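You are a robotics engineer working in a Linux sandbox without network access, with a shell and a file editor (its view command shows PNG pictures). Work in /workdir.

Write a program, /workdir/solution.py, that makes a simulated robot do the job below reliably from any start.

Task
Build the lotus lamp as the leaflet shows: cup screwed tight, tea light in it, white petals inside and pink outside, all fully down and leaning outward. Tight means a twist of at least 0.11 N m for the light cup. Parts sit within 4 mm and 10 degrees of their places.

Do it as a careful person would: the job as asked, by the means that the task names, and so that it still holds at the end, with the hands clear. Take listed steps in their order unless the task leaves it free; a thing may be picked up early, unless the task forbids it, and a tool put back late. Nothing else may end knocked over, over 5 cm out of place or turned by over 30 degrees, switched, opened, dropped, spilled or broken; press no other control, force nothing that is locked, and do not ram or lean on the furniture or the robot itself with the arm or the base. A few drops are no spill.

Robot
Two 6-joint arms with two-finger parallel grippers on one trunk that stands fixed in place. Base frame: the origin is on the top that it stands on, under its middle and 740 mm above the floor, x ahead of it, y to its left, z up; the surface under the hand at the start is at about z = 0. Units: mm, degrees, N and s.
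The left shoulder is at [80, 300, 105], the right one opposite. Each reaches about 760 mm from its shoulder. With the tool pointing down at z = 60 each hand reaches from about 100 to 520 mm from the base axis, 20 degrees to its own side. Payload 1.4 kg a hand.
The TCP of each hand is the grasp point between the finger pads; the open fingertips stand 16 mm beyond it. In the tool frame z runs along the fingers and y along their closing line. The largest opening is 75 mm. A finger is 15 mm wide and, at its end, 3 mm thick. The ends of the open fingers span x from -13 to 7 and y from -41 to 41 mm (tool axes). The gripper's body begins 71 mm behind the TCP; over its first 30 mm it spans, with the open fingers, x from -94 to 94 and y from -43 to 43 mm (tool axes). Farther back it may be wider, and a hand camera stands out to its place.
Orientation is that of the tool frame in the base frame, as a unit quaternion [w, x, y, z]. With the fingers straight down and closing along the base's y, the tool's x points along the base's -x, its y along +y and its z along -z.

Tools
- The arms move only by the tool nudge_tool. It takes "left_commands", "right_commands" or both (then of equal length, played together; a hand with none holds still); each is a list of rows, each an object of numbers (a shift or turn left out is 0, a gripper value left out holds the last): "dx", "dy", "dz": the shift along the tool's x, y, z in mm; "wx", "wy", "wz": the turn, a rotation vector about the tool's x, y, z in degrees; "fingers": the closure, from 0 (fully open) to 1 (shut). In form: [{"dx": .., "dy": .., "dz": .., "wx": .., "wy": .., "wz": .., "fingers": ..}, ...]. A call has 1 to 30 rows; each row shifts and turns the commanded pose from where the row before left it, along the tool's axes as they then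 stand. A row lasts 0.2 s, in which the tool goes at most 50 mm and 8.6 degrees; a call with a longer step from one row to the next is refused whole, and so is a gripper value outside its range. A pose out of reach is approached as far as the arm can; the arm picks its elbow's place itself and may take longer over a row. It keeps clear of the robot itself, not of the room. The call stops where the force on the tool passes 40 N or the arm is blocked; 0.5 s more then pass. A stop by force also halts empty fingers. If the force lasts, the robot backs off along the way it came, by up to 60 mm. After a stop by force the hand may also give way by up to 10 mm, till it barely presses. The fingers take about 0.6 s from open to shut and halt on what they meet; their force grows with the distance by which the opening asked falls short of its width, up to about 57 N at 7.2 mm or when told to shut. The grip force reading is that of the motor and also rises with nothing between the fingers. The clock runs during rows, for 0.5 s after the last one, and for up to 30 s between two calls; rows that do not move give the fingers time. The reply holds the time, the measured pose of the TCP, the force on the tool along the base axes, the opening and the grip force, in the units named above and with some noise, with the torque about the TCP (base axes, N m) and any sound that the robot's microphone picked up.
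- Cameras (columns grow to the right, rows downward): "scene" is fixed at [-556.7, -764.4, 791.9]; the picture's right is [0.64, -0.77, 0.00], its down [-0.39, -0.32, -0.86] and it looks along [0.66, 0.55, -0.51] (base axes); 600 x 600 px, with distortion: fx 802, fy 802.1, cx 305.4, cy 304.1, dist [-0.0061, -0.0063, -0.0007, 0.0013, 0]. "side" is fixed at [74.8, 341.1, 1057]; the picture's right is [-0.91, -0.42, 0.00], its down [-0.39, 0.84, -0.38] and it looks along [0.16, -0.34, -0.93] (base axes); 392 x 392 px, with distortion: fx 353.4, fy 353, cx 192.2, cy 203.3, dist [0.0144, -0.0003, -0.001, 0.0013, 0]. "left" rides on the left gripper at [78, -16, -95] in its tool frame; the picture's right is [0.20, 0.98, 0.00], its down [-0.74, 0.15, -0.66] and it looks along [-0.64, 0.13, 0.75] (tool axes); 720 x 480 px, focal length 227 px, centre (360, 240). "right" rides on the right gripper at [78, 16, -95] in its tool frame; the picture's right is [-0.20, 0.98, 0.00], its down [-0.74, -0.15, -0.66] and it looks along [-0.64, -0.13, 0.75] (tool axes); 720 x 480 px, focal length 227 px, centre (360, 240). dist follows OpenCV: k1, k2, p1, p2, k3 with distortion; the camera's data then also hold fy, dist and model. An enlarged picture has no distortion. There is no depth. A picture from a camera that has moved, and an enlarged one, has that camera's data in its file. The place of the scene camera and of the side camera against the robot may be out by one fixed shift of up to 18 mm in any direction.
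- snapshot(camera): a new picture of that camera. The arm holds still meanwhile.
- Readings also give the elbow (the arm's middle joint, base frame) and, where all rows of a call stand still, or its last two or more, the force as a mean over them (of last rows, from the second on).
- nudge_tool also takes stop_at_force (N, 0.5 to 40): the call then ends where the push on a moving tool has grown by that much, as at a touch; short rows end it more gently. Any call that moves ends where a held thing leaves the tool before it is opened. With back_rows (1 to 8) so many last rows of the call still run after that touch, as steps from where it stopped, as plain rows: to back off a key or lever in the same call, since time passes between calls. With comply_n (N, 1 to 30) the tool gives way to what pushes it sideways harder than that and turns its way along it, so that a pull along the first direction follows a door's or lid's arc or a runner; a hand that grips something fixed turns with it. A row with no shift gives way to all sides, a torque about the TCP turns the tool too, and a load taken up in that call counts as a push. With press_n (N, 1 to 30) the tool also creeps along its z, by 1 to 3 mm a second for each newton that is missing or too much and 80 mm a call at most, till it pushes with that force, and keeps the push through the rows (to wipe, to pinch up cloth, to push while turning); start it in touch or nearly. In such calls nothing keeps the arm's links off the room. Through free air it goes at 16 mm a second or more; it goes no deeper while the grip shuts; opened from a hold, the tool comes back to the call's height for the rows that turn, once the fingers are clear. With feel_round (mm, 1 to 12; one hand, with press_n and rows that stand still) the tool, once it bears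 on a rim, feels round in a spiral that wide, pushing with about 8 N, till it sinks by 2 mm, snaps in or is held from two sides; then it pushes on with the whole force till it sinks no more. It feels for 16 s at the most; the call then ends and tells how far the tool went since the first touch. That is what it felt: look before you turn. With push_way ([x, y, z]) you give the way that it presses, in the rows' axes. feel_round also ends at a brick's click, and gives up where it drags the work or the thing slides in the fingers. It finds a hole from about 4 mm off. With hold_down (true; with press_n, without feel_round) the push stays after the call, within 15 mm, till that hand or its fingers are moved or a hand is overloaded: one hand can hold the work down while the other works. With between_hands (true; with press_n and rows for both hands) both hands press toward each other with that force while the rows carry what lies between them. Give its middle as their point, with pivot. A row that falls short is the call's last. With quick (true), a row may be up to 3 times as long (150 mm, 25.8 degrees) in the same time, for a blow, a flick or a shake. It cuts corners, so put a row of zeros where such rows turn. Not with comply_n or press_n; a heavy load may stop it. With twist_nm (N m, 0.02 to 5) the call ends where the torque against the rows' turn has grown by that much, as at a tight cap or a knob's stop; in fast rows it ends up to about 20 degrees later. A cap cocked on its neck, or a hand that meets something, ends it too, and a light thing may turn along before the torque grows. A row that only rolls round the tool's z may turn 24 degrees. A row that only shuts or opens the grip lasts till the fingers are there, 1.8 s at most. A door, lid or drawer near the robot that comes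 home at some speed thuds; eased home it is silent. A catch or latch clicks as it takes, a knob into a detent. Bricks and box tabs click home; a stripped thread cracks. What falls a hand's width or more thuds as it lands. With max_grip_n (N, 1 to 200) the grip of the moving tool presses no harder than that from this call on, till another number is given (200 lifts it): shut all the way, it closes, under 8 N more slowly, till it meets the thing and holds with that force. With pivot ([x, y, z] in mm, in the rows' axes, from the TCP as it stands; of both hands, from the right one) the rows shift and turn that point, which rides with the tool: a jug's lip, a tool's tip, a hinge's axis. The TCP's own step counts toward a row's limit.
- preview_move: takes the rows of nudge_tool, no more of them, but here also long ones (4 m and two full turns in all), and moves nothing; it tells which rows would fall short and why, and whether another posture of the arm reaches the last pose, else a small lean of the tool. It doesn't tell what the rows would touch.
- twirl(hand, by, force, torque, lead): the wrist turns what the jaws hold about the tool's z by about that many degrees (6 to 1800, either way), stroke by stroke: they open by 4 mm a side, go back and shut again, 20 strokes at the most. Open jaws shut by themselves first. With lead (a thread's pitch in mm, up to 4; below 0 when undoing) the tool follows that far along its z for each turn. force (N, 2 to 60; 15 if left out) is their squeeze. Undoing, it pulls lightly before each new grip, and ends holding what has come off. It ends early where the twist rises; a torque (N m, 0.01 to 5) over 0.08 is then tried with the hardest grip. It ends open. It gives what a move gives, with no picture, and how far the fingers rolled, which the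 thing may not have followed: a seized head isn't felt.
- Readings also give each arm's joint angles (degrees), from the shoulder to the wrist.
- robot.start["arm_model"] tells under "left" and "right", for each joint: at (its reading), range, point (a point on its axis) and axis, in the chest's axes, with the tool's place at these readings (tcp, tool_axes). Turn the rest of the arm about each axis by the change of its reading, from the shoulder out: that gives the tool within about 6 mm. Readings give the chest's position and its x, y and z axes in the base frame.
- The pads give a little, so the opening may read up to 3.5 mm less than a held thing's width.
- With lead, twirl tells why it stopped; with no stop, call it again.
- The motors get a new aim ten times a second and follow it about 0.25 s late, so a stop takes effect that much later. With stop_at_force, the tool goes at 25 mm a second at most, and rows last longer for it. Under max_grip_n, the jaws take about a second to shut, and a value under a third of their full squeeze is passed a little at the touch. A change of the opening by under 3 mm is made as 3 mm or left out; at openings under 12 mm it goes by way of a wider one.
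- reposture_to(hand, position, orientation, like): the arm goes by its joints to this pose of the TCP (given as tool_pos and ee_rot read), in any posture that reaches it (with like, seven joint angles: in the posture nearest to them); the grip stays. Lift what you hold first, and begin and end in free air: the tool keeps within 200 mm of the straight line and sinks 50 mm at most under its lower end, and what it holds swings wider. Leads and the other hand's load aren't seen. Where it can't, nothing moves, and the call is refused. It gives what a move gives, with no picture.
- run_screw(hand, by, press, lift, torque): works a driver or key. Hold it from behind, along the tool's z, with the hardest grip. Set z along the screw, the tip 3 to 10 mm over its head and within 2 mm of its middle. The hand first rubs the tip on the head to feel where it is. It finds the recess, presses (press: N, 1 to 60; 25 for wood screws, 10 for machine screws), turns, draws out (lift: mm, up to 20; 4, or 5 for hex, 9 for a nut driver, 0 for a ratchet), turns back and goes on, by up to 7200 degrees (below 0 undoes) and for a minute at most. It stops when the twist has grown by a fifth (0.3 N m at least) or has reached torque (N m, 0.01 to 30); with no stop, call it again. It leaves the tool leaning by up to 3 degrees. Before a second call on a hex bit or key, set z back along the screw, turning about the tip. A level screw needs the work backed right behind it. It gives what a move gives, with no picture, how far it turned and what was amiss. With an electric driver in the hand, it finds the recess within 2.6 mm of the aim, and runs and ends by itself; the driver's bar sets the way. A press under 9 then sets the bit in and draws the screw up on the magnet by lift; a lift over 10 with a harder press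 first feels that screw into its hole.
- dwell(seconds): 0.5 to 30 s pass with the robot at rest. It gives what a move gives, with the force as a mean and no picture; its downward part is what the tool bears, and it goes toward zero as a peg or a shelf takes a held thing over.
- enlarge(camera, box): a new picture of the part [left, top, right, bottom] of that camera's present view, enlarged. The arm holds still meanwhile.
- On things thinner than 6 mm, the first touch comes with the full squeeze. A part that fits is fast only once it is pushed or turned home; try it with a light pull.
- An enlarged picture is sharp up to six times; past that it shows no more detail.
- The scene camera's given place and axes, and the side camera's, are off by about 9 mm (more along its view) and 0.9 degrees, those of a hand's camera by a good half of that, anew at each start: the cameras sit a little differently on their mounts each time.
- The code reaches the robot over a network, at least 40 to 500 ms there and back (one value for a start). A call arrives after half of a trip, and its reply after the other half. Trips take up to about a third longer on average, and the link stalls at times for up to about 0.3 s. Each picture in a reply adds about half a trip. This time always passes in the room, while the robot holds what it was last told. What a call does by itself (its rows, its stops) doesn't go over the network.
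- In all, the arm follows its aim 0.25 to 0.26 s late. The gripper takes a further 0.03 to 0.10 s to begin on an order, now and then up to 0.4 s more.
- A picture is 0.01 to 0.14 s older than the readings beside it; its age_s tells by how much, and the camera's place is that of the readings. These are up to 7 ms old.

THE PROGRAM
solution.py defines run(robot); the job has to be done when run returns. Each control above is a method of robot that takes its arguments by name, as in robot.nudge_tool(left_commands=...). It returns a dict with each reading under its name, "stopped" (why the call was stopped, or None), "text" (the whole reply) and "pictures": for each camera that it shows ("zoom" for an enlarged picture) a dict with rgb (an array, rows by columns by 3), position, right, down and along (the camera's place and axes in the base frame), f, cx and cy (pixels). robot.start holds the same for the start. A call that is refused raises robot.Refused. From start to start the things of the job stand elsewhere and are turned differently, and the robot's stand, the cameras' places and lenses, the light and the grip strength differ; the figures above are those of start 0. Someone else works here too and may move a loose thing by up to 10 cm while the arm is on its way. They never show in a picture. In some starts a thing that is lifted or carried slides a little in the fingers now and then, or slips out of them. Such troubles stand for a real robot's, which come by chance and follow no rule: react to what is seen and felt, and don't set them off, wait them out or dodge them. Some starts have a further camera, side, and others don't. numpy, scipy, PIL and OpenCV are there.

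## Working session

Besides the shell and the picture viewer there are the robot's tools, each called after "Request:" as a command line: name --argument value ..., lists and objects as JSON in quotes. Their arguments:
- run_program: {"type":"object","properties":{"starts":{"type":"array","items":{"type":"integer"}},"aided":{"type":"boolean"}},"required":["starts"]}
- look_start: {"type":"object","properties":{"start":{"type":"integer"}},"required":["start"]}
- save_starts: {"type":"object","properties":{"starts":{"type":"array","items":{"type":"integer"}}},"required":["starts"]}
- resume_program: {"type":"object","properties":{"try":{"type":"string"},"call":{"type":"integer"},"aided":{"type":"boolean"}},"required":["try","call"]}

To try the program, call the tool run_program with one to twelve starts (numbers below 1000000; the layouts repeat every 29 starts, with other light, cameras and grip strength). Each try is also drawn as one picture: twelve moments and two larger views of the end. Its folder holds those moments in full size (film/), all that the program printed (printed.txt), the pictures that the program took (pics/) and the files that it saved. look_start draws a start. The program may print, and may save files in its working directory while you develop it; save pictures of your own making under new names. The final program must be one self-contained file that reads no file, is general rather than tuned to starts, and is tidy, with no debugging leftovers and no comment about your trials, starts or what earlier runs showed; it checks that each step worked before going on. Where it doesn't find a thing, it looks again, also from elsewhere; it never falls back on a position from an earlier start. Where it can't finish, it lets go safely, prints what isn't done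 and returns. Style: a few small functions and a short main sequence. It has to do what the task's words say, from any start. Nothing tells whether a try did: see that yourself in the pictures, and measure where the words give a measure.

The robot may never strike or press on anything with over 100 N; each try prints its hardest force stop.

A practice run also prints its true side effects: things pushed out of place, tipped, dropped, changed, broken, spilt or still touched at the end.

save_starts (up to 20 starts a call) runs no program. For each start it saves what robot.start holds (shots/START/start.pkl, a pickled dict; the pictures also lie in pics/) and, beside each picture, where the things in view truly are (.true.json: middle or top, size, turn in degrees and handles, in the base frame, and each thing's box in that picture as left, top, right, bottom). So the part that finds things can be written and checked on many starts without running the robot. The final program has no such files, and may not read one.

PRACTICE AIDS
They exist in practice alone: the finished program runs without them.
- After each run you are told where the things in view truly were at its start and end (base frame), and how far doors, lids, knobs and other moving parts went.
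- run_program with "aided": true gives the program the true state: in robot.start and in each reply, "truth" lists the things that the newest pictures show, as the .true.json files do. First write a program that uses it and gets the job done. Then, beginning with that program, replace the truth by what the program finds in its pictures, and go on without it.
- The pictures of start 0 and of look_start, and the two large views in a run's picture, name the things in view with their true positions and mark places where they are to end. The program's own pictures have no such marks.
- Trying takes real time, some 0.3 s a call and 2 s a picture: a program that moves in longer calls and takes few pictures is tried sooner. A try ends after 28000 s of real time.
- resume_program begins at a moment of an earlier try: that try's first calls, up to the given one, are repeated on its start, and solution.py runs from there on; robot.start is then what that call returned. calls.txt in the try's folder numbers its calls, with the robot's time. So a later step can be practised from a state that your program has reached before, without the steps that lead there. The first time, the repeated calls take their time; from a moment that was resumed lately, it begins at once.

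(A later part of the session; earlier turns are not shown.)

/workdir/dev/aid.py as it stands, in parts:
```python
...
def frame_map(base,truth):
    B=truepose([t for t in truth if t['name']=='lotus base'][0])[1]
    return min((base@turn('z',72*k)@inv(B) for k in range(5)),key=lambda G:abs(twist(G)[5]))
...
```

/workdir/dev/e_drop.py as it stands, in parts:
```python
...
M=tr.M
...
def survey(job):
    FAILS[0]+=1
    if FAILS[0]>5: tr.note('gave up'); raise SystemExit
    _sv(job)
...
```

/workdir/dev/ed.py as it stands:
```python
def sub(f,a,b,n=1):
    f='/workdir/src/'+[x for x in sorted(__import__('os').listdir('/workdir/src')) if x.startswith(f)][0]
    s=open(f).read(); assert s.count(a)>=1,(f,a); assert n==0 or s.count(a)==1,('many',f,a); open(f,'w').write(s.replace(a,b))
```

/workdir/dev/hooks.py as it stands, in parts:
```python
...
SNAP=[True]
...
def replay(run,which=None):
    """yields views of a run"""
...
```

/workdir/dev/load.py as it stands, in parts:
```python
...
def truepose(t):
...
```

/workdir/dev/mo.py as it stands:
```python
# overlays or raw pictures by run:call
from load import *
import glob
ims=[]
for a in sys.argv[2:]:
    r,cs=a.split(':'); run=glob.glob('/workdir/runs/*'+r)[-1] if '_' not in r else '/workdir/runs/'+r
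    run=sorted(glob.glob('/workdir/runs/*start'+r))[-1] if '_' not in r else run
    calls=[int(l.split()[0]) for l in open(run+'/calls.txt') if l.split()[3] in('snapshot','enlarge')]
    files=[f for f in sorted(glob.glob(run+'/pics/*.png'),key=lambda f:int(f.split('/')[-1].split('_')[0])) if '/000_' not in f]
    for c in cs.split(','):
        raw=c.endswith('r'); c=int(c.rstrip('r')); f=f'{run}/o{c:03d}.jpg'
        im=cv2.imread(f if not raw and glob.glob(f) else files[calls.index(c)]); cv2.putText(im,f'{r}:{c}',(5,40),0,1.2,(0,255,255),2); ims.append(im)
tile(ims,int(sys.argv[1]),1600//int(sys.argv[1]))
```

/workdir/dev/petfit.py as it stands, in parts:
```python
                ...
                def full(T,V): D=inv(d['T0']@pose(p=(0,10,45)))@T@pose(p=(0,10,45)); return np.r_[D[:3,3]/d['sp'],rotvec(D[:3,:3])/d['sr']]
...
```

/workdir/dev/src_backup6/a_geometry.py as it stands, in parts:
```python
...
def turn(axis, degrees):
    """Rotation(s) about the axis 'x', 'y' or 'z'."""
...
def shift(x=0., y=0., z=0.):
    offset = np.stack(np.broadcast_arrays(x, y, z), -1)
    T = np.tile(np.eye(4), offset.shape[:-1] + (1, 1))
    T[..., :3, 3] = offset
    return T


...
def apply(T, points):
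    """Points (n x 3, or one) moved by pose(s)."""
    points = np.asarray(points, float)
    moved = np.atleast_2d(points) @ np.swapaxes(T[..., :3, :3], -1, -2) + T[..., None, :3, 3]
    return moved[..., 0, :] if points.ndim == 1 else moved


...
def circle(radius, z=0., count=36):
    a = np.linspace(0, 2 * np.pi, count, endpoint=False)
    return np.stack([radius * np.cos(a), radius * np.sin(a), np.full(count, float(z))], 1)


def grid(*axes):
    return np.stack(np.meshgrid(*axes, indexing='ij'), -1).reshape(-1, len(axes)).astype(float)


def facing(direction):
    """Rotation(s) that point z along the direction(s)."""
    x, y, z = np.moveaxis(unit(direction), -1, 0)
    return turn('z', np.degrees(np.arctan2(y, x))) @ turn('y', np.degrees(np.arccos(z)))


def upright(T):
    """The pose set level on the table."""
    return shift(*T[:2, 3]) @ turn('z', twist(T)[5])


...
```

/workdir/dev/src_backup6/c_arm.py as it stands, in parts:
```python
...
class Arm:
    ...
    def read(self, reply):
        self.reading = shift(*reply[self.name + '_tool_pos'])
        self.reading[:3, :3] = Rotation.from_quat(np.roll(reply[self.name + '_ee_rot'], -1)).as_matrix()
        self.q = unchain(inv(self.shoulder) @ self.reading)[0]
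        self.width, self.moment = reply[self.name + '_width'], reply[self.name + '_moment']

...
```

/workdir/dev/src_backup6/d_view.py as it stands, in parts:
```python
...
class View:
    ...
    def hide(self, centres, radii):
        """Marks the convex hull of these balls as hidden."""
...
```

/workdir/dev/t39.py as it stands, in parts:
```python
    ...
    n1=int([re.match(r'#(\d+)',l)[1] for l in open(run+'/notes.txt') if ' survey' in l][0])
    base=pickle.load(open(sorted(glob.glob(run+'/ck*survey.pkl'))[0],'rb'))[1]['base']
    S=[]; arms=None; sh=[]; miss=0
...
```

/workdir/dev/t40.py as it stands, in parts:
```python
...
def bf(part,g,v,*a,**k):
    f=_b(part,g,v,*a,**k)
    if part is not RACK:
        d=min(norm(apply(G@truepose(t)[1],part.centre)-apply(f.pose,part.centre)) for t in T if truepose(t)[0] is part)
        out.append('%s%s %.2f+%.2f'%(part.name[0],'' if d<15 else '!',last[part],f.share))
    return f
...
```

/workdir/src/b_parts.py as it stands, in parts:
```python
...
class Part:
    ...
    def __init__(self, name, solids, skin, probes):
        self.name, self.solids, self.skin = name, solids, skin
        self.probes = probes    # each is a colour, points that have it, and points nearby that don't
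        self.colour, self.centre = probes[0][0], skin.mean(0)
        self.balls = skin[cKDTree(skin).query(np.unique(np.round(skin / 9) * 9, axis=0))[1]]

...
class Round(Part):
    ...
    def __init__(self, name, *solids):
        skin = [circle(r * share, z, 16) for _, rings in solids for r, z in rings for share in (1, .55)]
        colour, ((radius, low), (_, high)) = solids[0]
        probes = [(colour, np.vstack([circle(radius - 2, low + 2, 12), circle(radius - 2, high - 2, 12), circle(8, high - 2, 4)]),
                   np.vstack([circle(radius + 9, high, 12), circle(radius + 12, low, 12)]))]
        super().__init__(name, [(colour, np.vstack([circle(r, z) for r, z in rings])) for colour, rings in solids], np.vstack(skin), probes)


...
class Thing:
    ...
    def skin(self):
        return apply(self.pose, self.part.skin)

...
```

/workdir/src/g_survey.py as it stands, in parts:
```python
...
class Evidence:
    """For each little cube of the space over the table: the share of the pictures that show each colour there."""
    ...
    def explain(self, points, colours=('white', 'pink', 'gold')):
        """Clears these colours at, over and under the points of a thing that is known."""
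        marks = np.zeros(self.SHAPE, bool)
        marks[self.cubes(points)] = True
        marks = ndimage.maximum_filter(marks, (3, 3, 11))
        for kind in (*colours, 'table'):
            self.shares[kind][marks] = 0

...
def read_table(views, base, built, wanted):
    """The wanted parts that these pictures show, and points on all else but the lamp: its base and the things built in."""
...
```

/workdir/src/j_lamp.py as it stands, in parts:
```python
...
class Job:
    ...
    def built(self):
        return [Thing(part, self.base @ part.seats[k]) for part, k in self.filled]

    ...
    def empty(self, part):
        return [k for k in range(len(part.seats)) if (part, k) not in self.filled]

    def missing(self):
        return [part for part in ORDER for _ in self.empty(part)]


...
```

View /workdir/dev/m0.png

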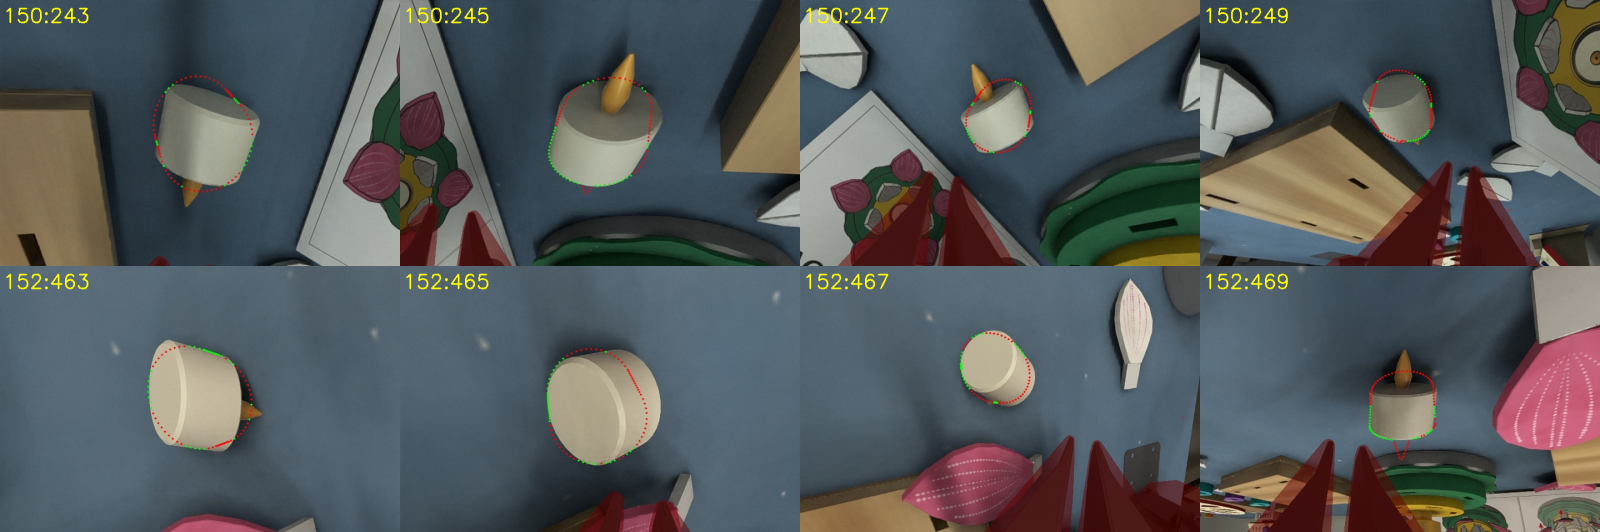

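```bash
cd /workdir/dev; python3 mo.py 4 151:131,133,177,179 155:129,131 159:130,132 148:281r,283r 158:195r,197r; grep -h "best_fit cup\|best_fit tea" ../runs/047*/notes.txt | awk '{print $4,$(NF-4)}' | sort | awk '{a[$1]=a[$1]" "$2} END{for(k in a)print k,a[k]}'
```

```text
cup  0.48 0.48 0.49 0.49 0.50 0.51 0.53 0.55 0.56 0.58 0.58 0.61 0.61 0.62 0.65 0.66 0.67 0.68 0.73 0.73 0.75 0.77 0.79 0.80 0.81 0.81 0.82 0.82 0.83 0.84 0.85
tea  0.59 0.80 0.81 0.83 0.83 0.84 0.85 0.86 0.87 0.89 0.90 0.92 0.96 0.97 0.98 0.98 0.99 0.99 0.99 0.99 0.99 1.00 1.00 1.00Traceback (most recent call last):
  File "/workdir/dev/mo.py", line 12, in <module>
    im=cv2.imread(f if not raw and glob.glob(f) else files[calls.index(c)]); cv2.putText(im,f'{r}:{c}',(5,40),0,1.2,(0,255,255),2); ims.append(im)
                                                           ~~~~~~~~~~~^^^
ValueError: 197 is not in list
```

View /workdir/dev/v.png

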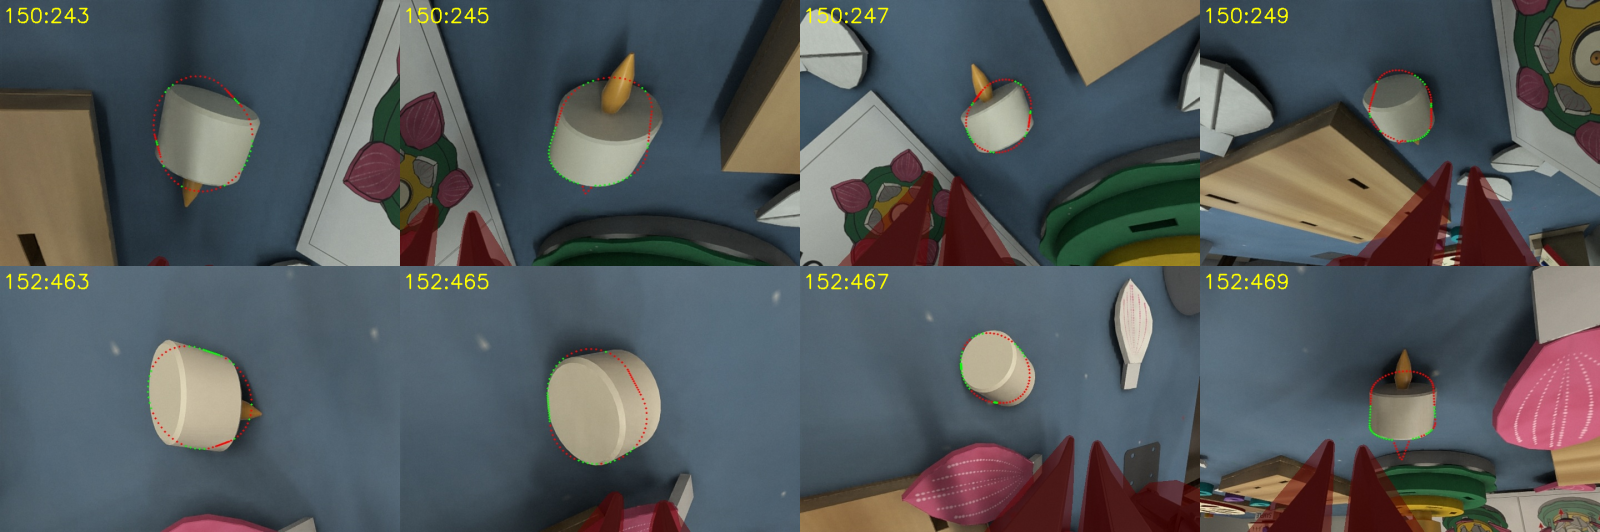

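```bash
cd /workdir/dev; grep -h "zoom\|enlarge" ../runs/051_start158/calls.txt | awk '$1>186 && $1<232{printf "%s ",$1}'; python3 mo.py 4 151:131,133,177,179 155:129,131 159:130,132 148:281r,283r 158:190r,192r
```

```text
189 191 193 195 228 231 Traceback (most recent call last):
  File "/workdir/dev/mo.py", line 12, in <module>
    im=cv2.imread(f if not raw and glob.glob(f) else files[calls.index(c)]); cv2.putText(im,f'{r}:{c}',(5,40),0,1.2,(0,255,255),2); ims.append(im)
                                                           ~~~~~~~~~~~^^^
ValueError: 190 is not in list
```

View /workdir/dev/v.png

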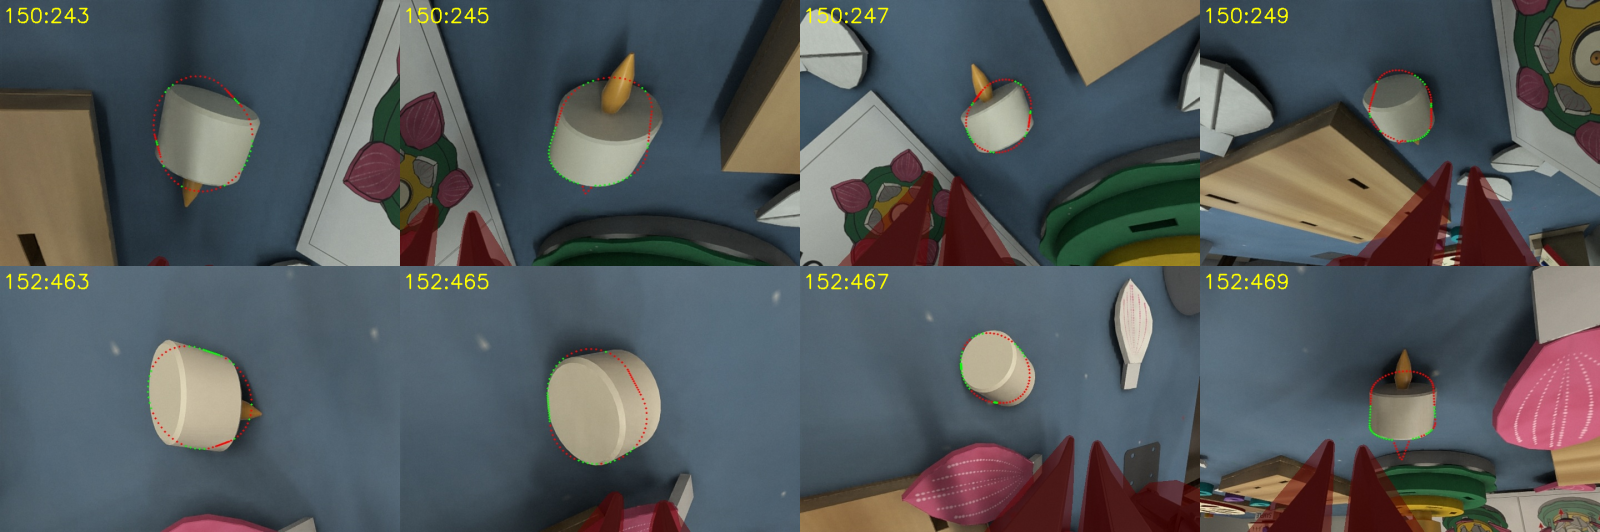

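```bash
cd /workdir/dev; python3 mo.py 4 151:131,133,177,179 155:129,131 159:130,132 148:281r,283r 158:189r,193r && echo ok
```

```text
ok
```

View /workdir/dev/v.png

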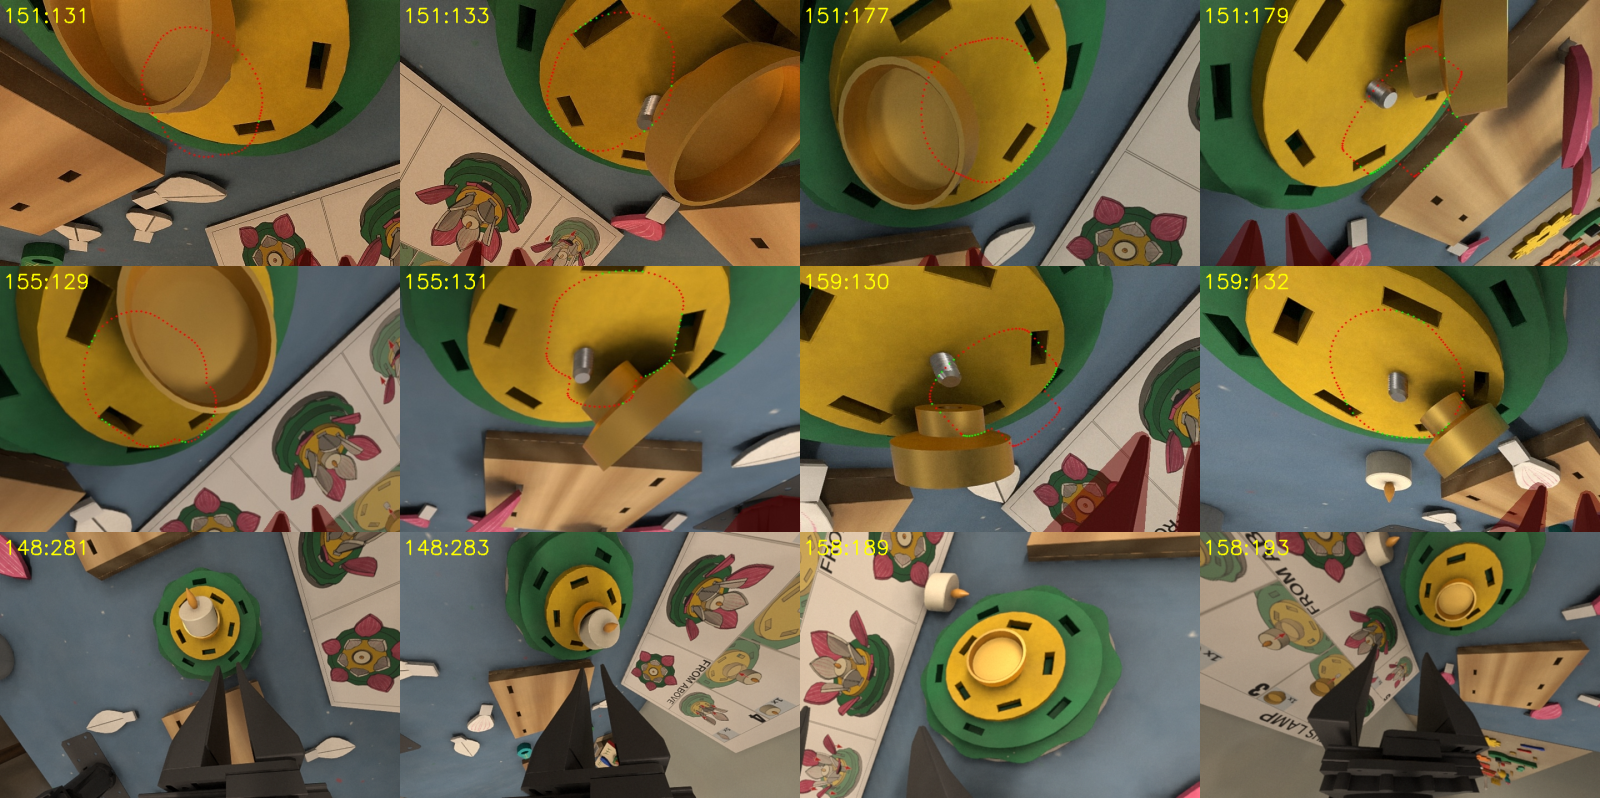

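```bash
cd /workdir/dev; cat > /tmp/e.py <<'E'
from ed import sub
sub('b','''        self.colour, self.centre = probes[0][0], skin.mean(0)
''','''        self.colour, self.core, self.centre = probes[0][0], probes[0][1].mean(0), skin.mean(0)
''')
sub('b','''    def guesses(self, pose):
        """Poses that may be meant by this rough one, each with how far off it may be."""
        standing = (upright(shift(*apply(pose, self.centre))), (6, 6, 2, .3, .3, .3))
        tipped = [(pose @ shift(*self.centre) @ turn('x', flip) @ shift(*-self.centre), (6, 6, 6, 15, 15, 15)) for flip in (0, 180)]
        return [standing] if pose[2, 2] > .8 and pose[2, 3] < 15 else tipped + [standing]

''','')
sub('b','''        super().__init__(name, [(colour, np.vstack([circle(r, z) for r, z in rings])) for colour, rings in solids], np.vstack(skin), probes)
''','''        super().__init__(name, [(colour, np.vstack([circle(r, z) for r, z in rings])) for colour, rings in solids], np.vstack(skin), probes)

    def guesses(self, pose):
        """Poses that may be meant by this rough one, each with how far off it may be: standing on the table, or tumbled."""
        core = shift(*apply(pose, self.core))
        tumbled = core @ facing(np.delete(grid(*[(-1, 0, 1)] * 3), 13, 0)) @ shift(*-self.core)
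        return [(upright(core), (6, 6, 2, .3, .3, .3))] + [(each, (6, 6, 6, 15, 15, 15)) for each in [pose, *tumbled]]
''')
sub('g_survey','''        middle = shift(*-part.probes[0][1].mean(0))
''','''        middle = shift(*-part.core)
''')
E
PYTHONPATH=. python3 /tmp/e.py; cat > t49.py <<'E'
# round parts: standing against tumbled fits in recorded close views
from aid import *
import load as M,re,ast
SNAP[0]=False; F=sys.modules['hooks']._fit
for run in sorted(sum([glob.glob('/workdir/runs/'+a) for a in sys.argv[1:]],[])):
    L=open(run+'/notes.txt').read().split('\n'); seen=0
    for i,l in enumerate(L):
        m=re.search(r'remeasure \w+ (cup|tea light)@(\[.*\])',l)
        if not m or 'best_fit' not in L[i+1]: continue
        part=CUP if m[1]=='cup' else LIGHT; ns=ast.literal_eval(re.search(r'\[.*?\]',L[i+1])[0]); V=list(replay(run,ns))
        for v in V: v.slack=1.2
        T=[t for v in V for t in v.truth if truepose(t)[0] is part]
        pose=shift(*ast.literal_eval(m[2]))@shift(*-part.centre); t=time.time()
        fits=[F(part,p,V,d,(8,6,4,3,2,1.3,1,1,1)) for p,d in part.guesses(pose)]
        sc=np.array([f.share*f.count**.5 for f in fits]); tilt=np.array([np.degrees(np.arccos(f.pose[2,2])) for f in fits])
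        b=sc.argmax(); w=np.where(tilt>25,sc,0).argmax()
        print(run[-3:],m[1][:3],'true tilt',T[0]['tilt'] if T else '?','| standing %.2f/%d'%(fits[0].share,fits[0].count),'| best %.2f/%d tilt %.0f x%.2f'%(fits[b].share,fits[b].count,tilt[b],sc[b]/max(sc[0],.01)),'| tipped %.0f x%.2f'%(tilt[w],sc[w]/max(sc[0],.01)),'%.1fs'%(time.time()-t),flush=True)
        seen+=1
        if seen>=3: break
E
python3 t49.py '047*' > a.out & python3 t49.py '051_start15[02]' '051_start148' '051_start156' > b.out; wait; cat a.out b.out
```

```text
124 cup true tilt 0 | standing 0.82/290 | best 0.83/294 tilt 0 x1.02 | tipped 179 x0.56 1.1s
124 tea true tilt 0 | standing 1.00/166 | best 1.00/166 tilt 0 x1.00 | tipped 180 x1.00 0.8s
125 cup true tilt 0 | standing 0.84/300 | best 0.84/300 tilt 0 x1.00 | tipped 178 x0.68 1.2s
125 tea true tilt 0 | standing 0.99/165 | best 1.00/166 tilt 1 x1.01 | tipped 179 x1.01 0.8s
126 cup true tilt 0 | standing 0.73/257 | best 0.74/257 tilt 0 x1.00 | tipped 178 x0.81 1.2s
126 tea true tilt 0 | standing 0.99/173 | best 1.00/174 tilt 1 x1.01 | tipped 179 x0.90 0.9s
127 cup true tilt 0 | standing 0.75/265 | best 0.75/265 tilt 0 x1.00 | tipped 178 x0.71 1.2s
127 tea true tilt 0 | standing 0.98/157 | best 0.98/157 tilt 0 x1.00 | tipped 179 x0.87 0.9s
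128 cup true tilt 0 | standing 0.79/278 | best 0.79/281 tilt 0 x1.01 | tipped 180 x0.57 1.3s
128 tea true tilt 0 | standing 0.99/162 | best 0.99/162 tilt 0 x1.00 | tipped 179 x0.90 0.9s
129 cup true tilt 0 | standing 0.85/302 | best 0.86/307 tilt 0 x1.02 | tipped 179 x0.64 1.2s
129 tea true tilt 0 | standing 0.97/166 | best 0.97/166 tilt 0 x1.00 | tipped 179 x0.91 0.8s
130 cup true tilt 0 | standing 0.81/287 | best 0.82/290 tilt 0 x1.02 | tipped 179 x0.58 1.2s
130 tea true tilt 0 | standing 0.99/173 | best 0.99/173 tilt 0 x1.00 | tipped 179 x0.92 1.0s
131 cup true tilt 0 | standing 0.80/285 | best 0.81/286 tilt 0 x1.01 | tipped 179 x0.75 1.4s
131 tea true tilt 0 | standing 1.00/172 | best 1.00/172 tilt 0 x1.00 | tipped 179 x0.92 1.0s
132 cup true tilt 0 | standing 0.83/294 | best 0.84/297 tilt 1 x1.02 | tipped 179 x0.55 1.4s
132 tea true tilt 0 | standing 0.98/170 | best 0.98/171 tilt 1 x1.00 | tipped 179 x0.91 0.9s
133 cup true tilt 0 | standing 0.82/292 | best 0.82/292 tilt 0 x1.00 | tipped 178 x0.73 1.3s
133 tea true tilt 0 | standing 1.00/177 | best 1.00/177 tilt 0 x1.00 | tipped 180 x0.90 1.0s
134 cup true tilt 0 | standing 0.77/275 | best 0.79/279 tilt 0 x1.02 | tipped 180 x0.63 1.3s
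134 tea true tilt 0 | standing 0.99/173 | best 0.99/174 tilt 0 x1.00 | tipped 179 x0.83 0.9s
135 cup true tilt 0 | standing 0.81/282 | best 0.81/286 tilt 0 x1.02 | tipped 179 x0.62 1.2s
135 tea true tilt 0 | standing 0.96/163 | best 0.98/167 tilt 1 x1.04 | tipped 179 x0.95 0.9s
148 cup true tilt 0 | standing 0.79/279 | best 0.79/280 tilt 0 x1.00 | tipped 179 x0.67 1.1s
148 cup true tilt 0 | standing 0.08/14 | best 0.77/250 tilt 0 x38.77 | tipped 141 x18.91 1.2s
148 tea true tilt 0 | standing 0.99/174 | best 1.00/174 tilt 0 x1.01 | tipped 179 x0.84 0.9s
150 cup true tilt 0 | standing 0.75/271 | best 0.77/274 tilt 0 x1.02 | tipped 178 x0.81 1.3s
150 tea true tilt 0 | standing 0.98/168 | best 0.98/168 tilt 0 x1.00 | tipped 179 x0.95 0.9s
150 tea true tilt 90 | standing 0.36/48 | best 0.95/173 tilt 91 x5.01 | tipped 91 x5.01 0.9s
152 cup true tilt 0 | standing 0.79/281 | best 0.79/281 tilt 0 x1.00 | tipped 179 x0.78 1.2s
152 cup true tilt 48 | standing 0.02/6 | best 0.13/20 tilt 98 x13.93 | tipped 98 x13.93 1.2s
152 cup true tilt 48 | standing 0.01/5 | best 0.11/17 tilt 103 x13.88 | tipped 103 x13.88 1.3s
156 cup true tilt 0 | standing 0.82/291 | best 0.82/292 tilt 0 x1.01 | tipped 179 x0.68 1.4s
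156 cup true tilt 48 | standing 0.07/21 | best 0.28/40 tilt 93 x5.68 | tipped 93 x5.68 1.2s
156 cup true tilt 48 | standing 0.16/30 | best 0.43/73 tilt 36 x4.24 | tipped 36 x4.24 1.3s
```

```bash
cd /workdir/dev; cat > /tmp/e.py <<'E'
from ed import sub
sub('b','''    redundancy = 4      # so many neighbouring edge points share their errors
''','''    redundancy = 4      # so many neighbouring edge points share their errors
    favour = 1.         # of its first guess over the others
''')
sub('b','''    """A round part; each solid is a colour and a list of (radius, height)."""
''','''    """A round part; each solid is a colour and a list of (radius, height)."""
    favour = 1.15
''')
sub('d','favour=1.):','favour=None):')
sub('d','(favour if found is fits[0] else 1))','((favour or part.favour) if found is fits[0] else 1))')
sub('g_survey','''    evidence = Evidence(views, middle)
''','''    for view in views * (CUP in wanted):    # the cup would not stand out from the yellow tier
        view.hide(apply(base, DRUM.skin), np.full(len(DRUM.skin), 4.))
    evidence = Evidence(views, middle)
''')
sub('g_survey','''    evidence.explain(lamp, ['gold'])
''','')
sub('g_survey',"allowed & ~on_racks & ~on_lamp)):","allowed & ~on_racks)):")
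sub('k','''    if job.empty(CUP) and all(thing.part is not CUP for thing in job.loose):    # on the lamp, its colour would not show
        job.loose.append(Thing(CUP, job.base @ CUP.seats[0] @ shift(*RNG.normal(0, 8, 2), 5)))
''','')
E
PYTHONPATH=. python3 /tmp/e.py; cat > t50.py <<'E'
# recorded surveys again: t50.py start:index ...
from aid import *
import load as M,re,ast
SNAP[0]=False; M.fit=sys.modules['hooks']._fit
_b=M.best_fit; _e=Evidence.best; last={}
def best(s,part,near):
    r=_e(s,part,near); last[part]=r[0]; return r
Evidence.best=best
def bf(part,g,v,*a,**k):
    f=_b(part,g,v,*a,**k)
    if part in(CUP,LIGHT) or ALL and part is not RACK: out.append('%s%s %.2f+%.2f'%(part.name[0],apply(f.pose,part.core).round().astype(int).tolist(),last[part],f.share))
    return f
M.best_fit=bf; ALL=os.environ.get('ALL')
for a in sys.argv[1:]:
    s,ks=a.split(':'); run=sorted(glob.glob('/workdir/runs/*start'+s))[-1]
    L=open(run+'/notes.txt').read().split('\n'); N=[int(l.split()[0][1:]) for l in L if l.endswith(' survey')]; C=sorted(glob.glob(run+'/ck*survey.pkl'))
    for k in map(int,ks.split(',')):
        d,j,n=pickle.load(open(C[k],'rb')); V=[v for v in replay(run,range(N[k],n+1)) if v.focal<230][:14]; out=[]
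        for v in V: v.slack=1.
        job=Job.__new__(Job); job.__dict__.update(j); t=time.time()
        things,rest=read_table(V,job.base,job.built(),job.missing())
        T={(t['name'],tuple(t['centre'])):t for v in V for t in v.truth}.values(); G=frame_map(job.base,T)
        print(s,k,len(things),'of',len(job.missing()),'%.0fs'%(time.time()-t),' | '.join(out))
        for part in(CUP,LIGHT):
            if part in job.missing(): print('    ',part.name,[(apply(G,np.array(t['centre'],float)).round().tolist(),t['tilt']) for t in T if truepose(t)[0] is part],'found',[(apply(t.pose,(0,0,14 if part is CUP else 22.5)).round().tolist(),round(np.degrees(np.arccos(t.pose[2,2])))) for t in things if t.part is part],flush=True)
E
python3 t50.py 151:0,1,2 155:1,2 159:1,2 152:1 156:1 > a.out 2>&1 & python3 t50.py 150:1,2 152:6,7 158:1,2 148:2,3 153:2 157:1 > b.out 2>&1; wait; cat a.out b.out
```

```text
Still running in the background as job /tmp/bash_jobs.1000/2a260f3113be (pid 12001).
```

```bash
cat /tmp/bash_jobs.1000/2a260f3113be/stdout | cut -c1-250
```

```text
151 0 12 of 12 90s t[180, -136, 12] 0.75+0.86 | t[483, -242, 14] 0.56+0.56 | c[188, 44, 21] 0.89+0.83 | c[394, -561, 21] 0.32+0.57 | c[346, -565, 15] 0.39+0.60 | c[371, -531, 61] 0.36+0.63
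     cup [([190.0, 43.0, 14.0], 0)] found [([188.0, 44.0, 13.0], 0)]
     tea light [([182.0, -137.0, 23.0], 0)] found [([180.0, -136.0, 22.0], 0)]
151 1 11 of 12 102s t[180, -138, 13] 0.75+0.84 | t[468, -152, 8] 0.48+0.58 | t[485, -239, 7] 0.54+0.59 | t[456, -332, 9] 0.52+0.65 | c[92, 574, 59] 0.40+0.73 | c[398, -550, 35] 0.37+0.77 | c[549, -611, 35] 0.69+0.72
     cup [([342.0, -1.0, 71.0], 48)] found []
     tea light [([181.0, -136.0, 23.0], 0)] found [([180.0, -138.0, 22.0], 0)]
151 2 11 of 12 83s t[180, -137, 13] 0.74+0.80 | t[485, -239, 10] 0.60+0.60 | c[250, -551, 21] 0.51+0.63 | c[313, -550, 32] 0.41+0.58 | c[274, -516, 62] 0.31+0.59 | c[357, -539, 73] 0.33+0.53
     cup [([341.0, -1.0, 71.0], 48)] found []
     tea light [([180.0, -136.0, 23.0], 0)] found [([180.0, -137.0, 22.0], 0)]
155 1 11 of 12 61s t[115, 43, 13] 0.76+0.80 | t[303, -254, 35] 0.56+0.69 | c[529, -562, 25] 0.68+0.59 | c[407, -515, 44] 0.41+0.70
     cup [([330.0, 37.0, 71.0], 48)] found []
     tea light [([115.0, 43.0, 23.0], 0)] found [([115.0, 43.0, 22.0], 0)]
155 2 11 of 12 79s t[115, 43, 13] 0.76+0.76 | c[521, -550, 43] 0.70+0.69 | c[225, -507, 15] 0.44+0.66 | c[368, -510, 34] 0.45+0.61 | c[313, -498, 39] 0.49+0.62
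     cup [([338.0, 12.0, 71.0], 48)] found []
     tea light [([116.0, 42.0, 23.0], 0)] found [([115.0, 43.0, 22.0], 0)]
159 1 11 of 12 78s t[255, -84, 12] 0.77+0.80 | t[261, -542, 62] 0.48+0.78 | c[310, -551, 27] 0.42+0.77 | c[264, -554, 25] 0.49+0.83 | c[243, -513, 48] 0.33+0.61 | c[470, -559, 14] 0.41+0.63
     cup [([409.0, -15.0, 71.0], 48)] found []
     tea light [([256.0, -85.0, 23.0], 0)] found [([255.0, -84.0, 21.0], 0)]
159 2 11 of 12 70s t[256, -84, 12] 0.79+0.73 | c[572, -607, 28] 0.49+0.63 | c[469, -557, 20] 0.38+0.75 | c[416, -557, 23] 0.56+0.67 | c[362, -565, 18] 0.46+0.61
     cup [([410.0, -15.0, 71.0], 48)] found []
     tea light [([257.0, -85.0, 23.0], 0)] found [([256.0, -84.0, 21.0], 0)]
152 1 12 of 12 77s t[154, 34, 13] 0.84+0.82 | t[109, 629, 32] 0.44+0.86 | t[118, 582, 54] 0.50+0.86 | c[1, -421, 58] 0.44+0.73 | c[665, -541, 27] 0.37+0.46 | c[583, -565, 19] 0.61+0.69
     cup [([408.0, 53.0, 71.0], 48)] found [([-4.0, -426.0, 59.0], 92)]
     tea light [([155.0, 35.0, 23.0], 0)] found [([154.0, 34.0, 22.0], 0)]
156 1 12 of 12 63s t[199, -88, 13] 0.54+0.77 | t[199, -88, 13] 0.63+0.77 | t[220, 637, 32] 0.42+0.85 | c[273, -503, 30] 0.51+0.77 | c[324, -485, 28] 0.46+0.97 | c[272, -448, 85] 0.49+0.64 | c[17, 430, 72] 0.47+0.69
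     cup [([400.0, 80.0, 71.0], 48)] found [([11.0, 426.0, 68.0], 60)]
     tea light [([199.0, -89.0, 23.0], 0)] found [([199.0, -88.0, 23.0], 0)]
150 1 11 of 11 75s t[487, 61, 17] 0.58+0.94 | t[559, 9, 23] 0.36+0.54 | t[93, -361, 32] 0.42+0.73
     tea light [([487.0, 51.0, 19.0], 90)] found [([485.0, 53.0, 17.0], 88)]
150 2 11 of 11 60s t[487, 61, 18] 0.58+0.94 | t[551, -43, 17] 0.37+0.49
     tea light [([487.0, 53.0, 19.0], 90)] found [([485.0, 52.0, 18.0], 91)]
152 6 11 of 11 73s t[233, 115, 19] 0.74+0.95 | t[480, -120, 11] 0.61+0.62 | t[557, -2, 23] 0.34+0.60 | t[553, -40, 19] 0.48+0.60 | t[555, 45, 23] 0.36+0.41
     tea light [([228.0, 118.0, 15.0], 131)] found [([227.0, 118.0, 13.0], 132)]
152 7 11 of 11 54s t[233, 115, 20] 0.80+0.96 | t[590, -526, 71] 0.32+0.58
     tea light [([230.0, 117.0, 15.0], 131)] found [([227.0, 119.0, 14.0], 132)]
158 1 11 of 11 54s t[148, -199, 14] 0.61+0.55 | t[524, 14, 19] 0.35+0.83
     tea light [([515.0, 13.0, 19.0], 90)] found [([515.0, 14.0, 19.0], 89)]
158 2 10 of 11 40s t[147, -200, 13] 0.60+0.63 | t[598, -495, 48] 0.39+0.58
     tea light [([516.0, 13.0, 19.0], 90)] found []
148 2 10 of 11 43s 
     tea light [([392.0, -111.0, 97.0], 37)] found []
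148 3 11 of 11 45s t[727, 388, 33] 0.35+0.79
     tea light [([391.0, -109.0, 97.0], 37)] found [([733.0, 387.0, 40.0], 41)]
153 2 12 of 12 98s t[178, -72, 1] 0.40+0.58 | t[170, 11, 5] 0.56+0.54 | t[351, -58, 13] 0.43+0.43 | t[501, 147, 12] 0.48+0.79 | t[605, -294, 49] 0.46+0.44 | c[408, 270, 70] 0.36+0.71 | c[553, -328, 33] 0.54+0.62 | c[514, -291, 69] 0.35+0.61
     cup [([404.0, 271.0, 67.0], 0)] found [([408.0, 271.0, 63.0], 3)]
     tea light [([498.0, 148.0, 23.0], 0)] found [([501.0, 147.0, 21.0], 0)]
157 1 11 of 12 79s t[184, 73, 13] 0.76+0.76 | t[393, -261, 31] 0.56+0.69 | c[572, -565, 24] 0.46+0.57 | c[10, 410, 74] 0.37+0.96 | c[269, -503, 35] 0.41+0.78
     cup [([404.0, 68.0, 67.0], 0)] found []
     tea light [([184.0, 73.0, 23.0], 0)] found [([184.0, 73.0, 22.0], 0)]
```

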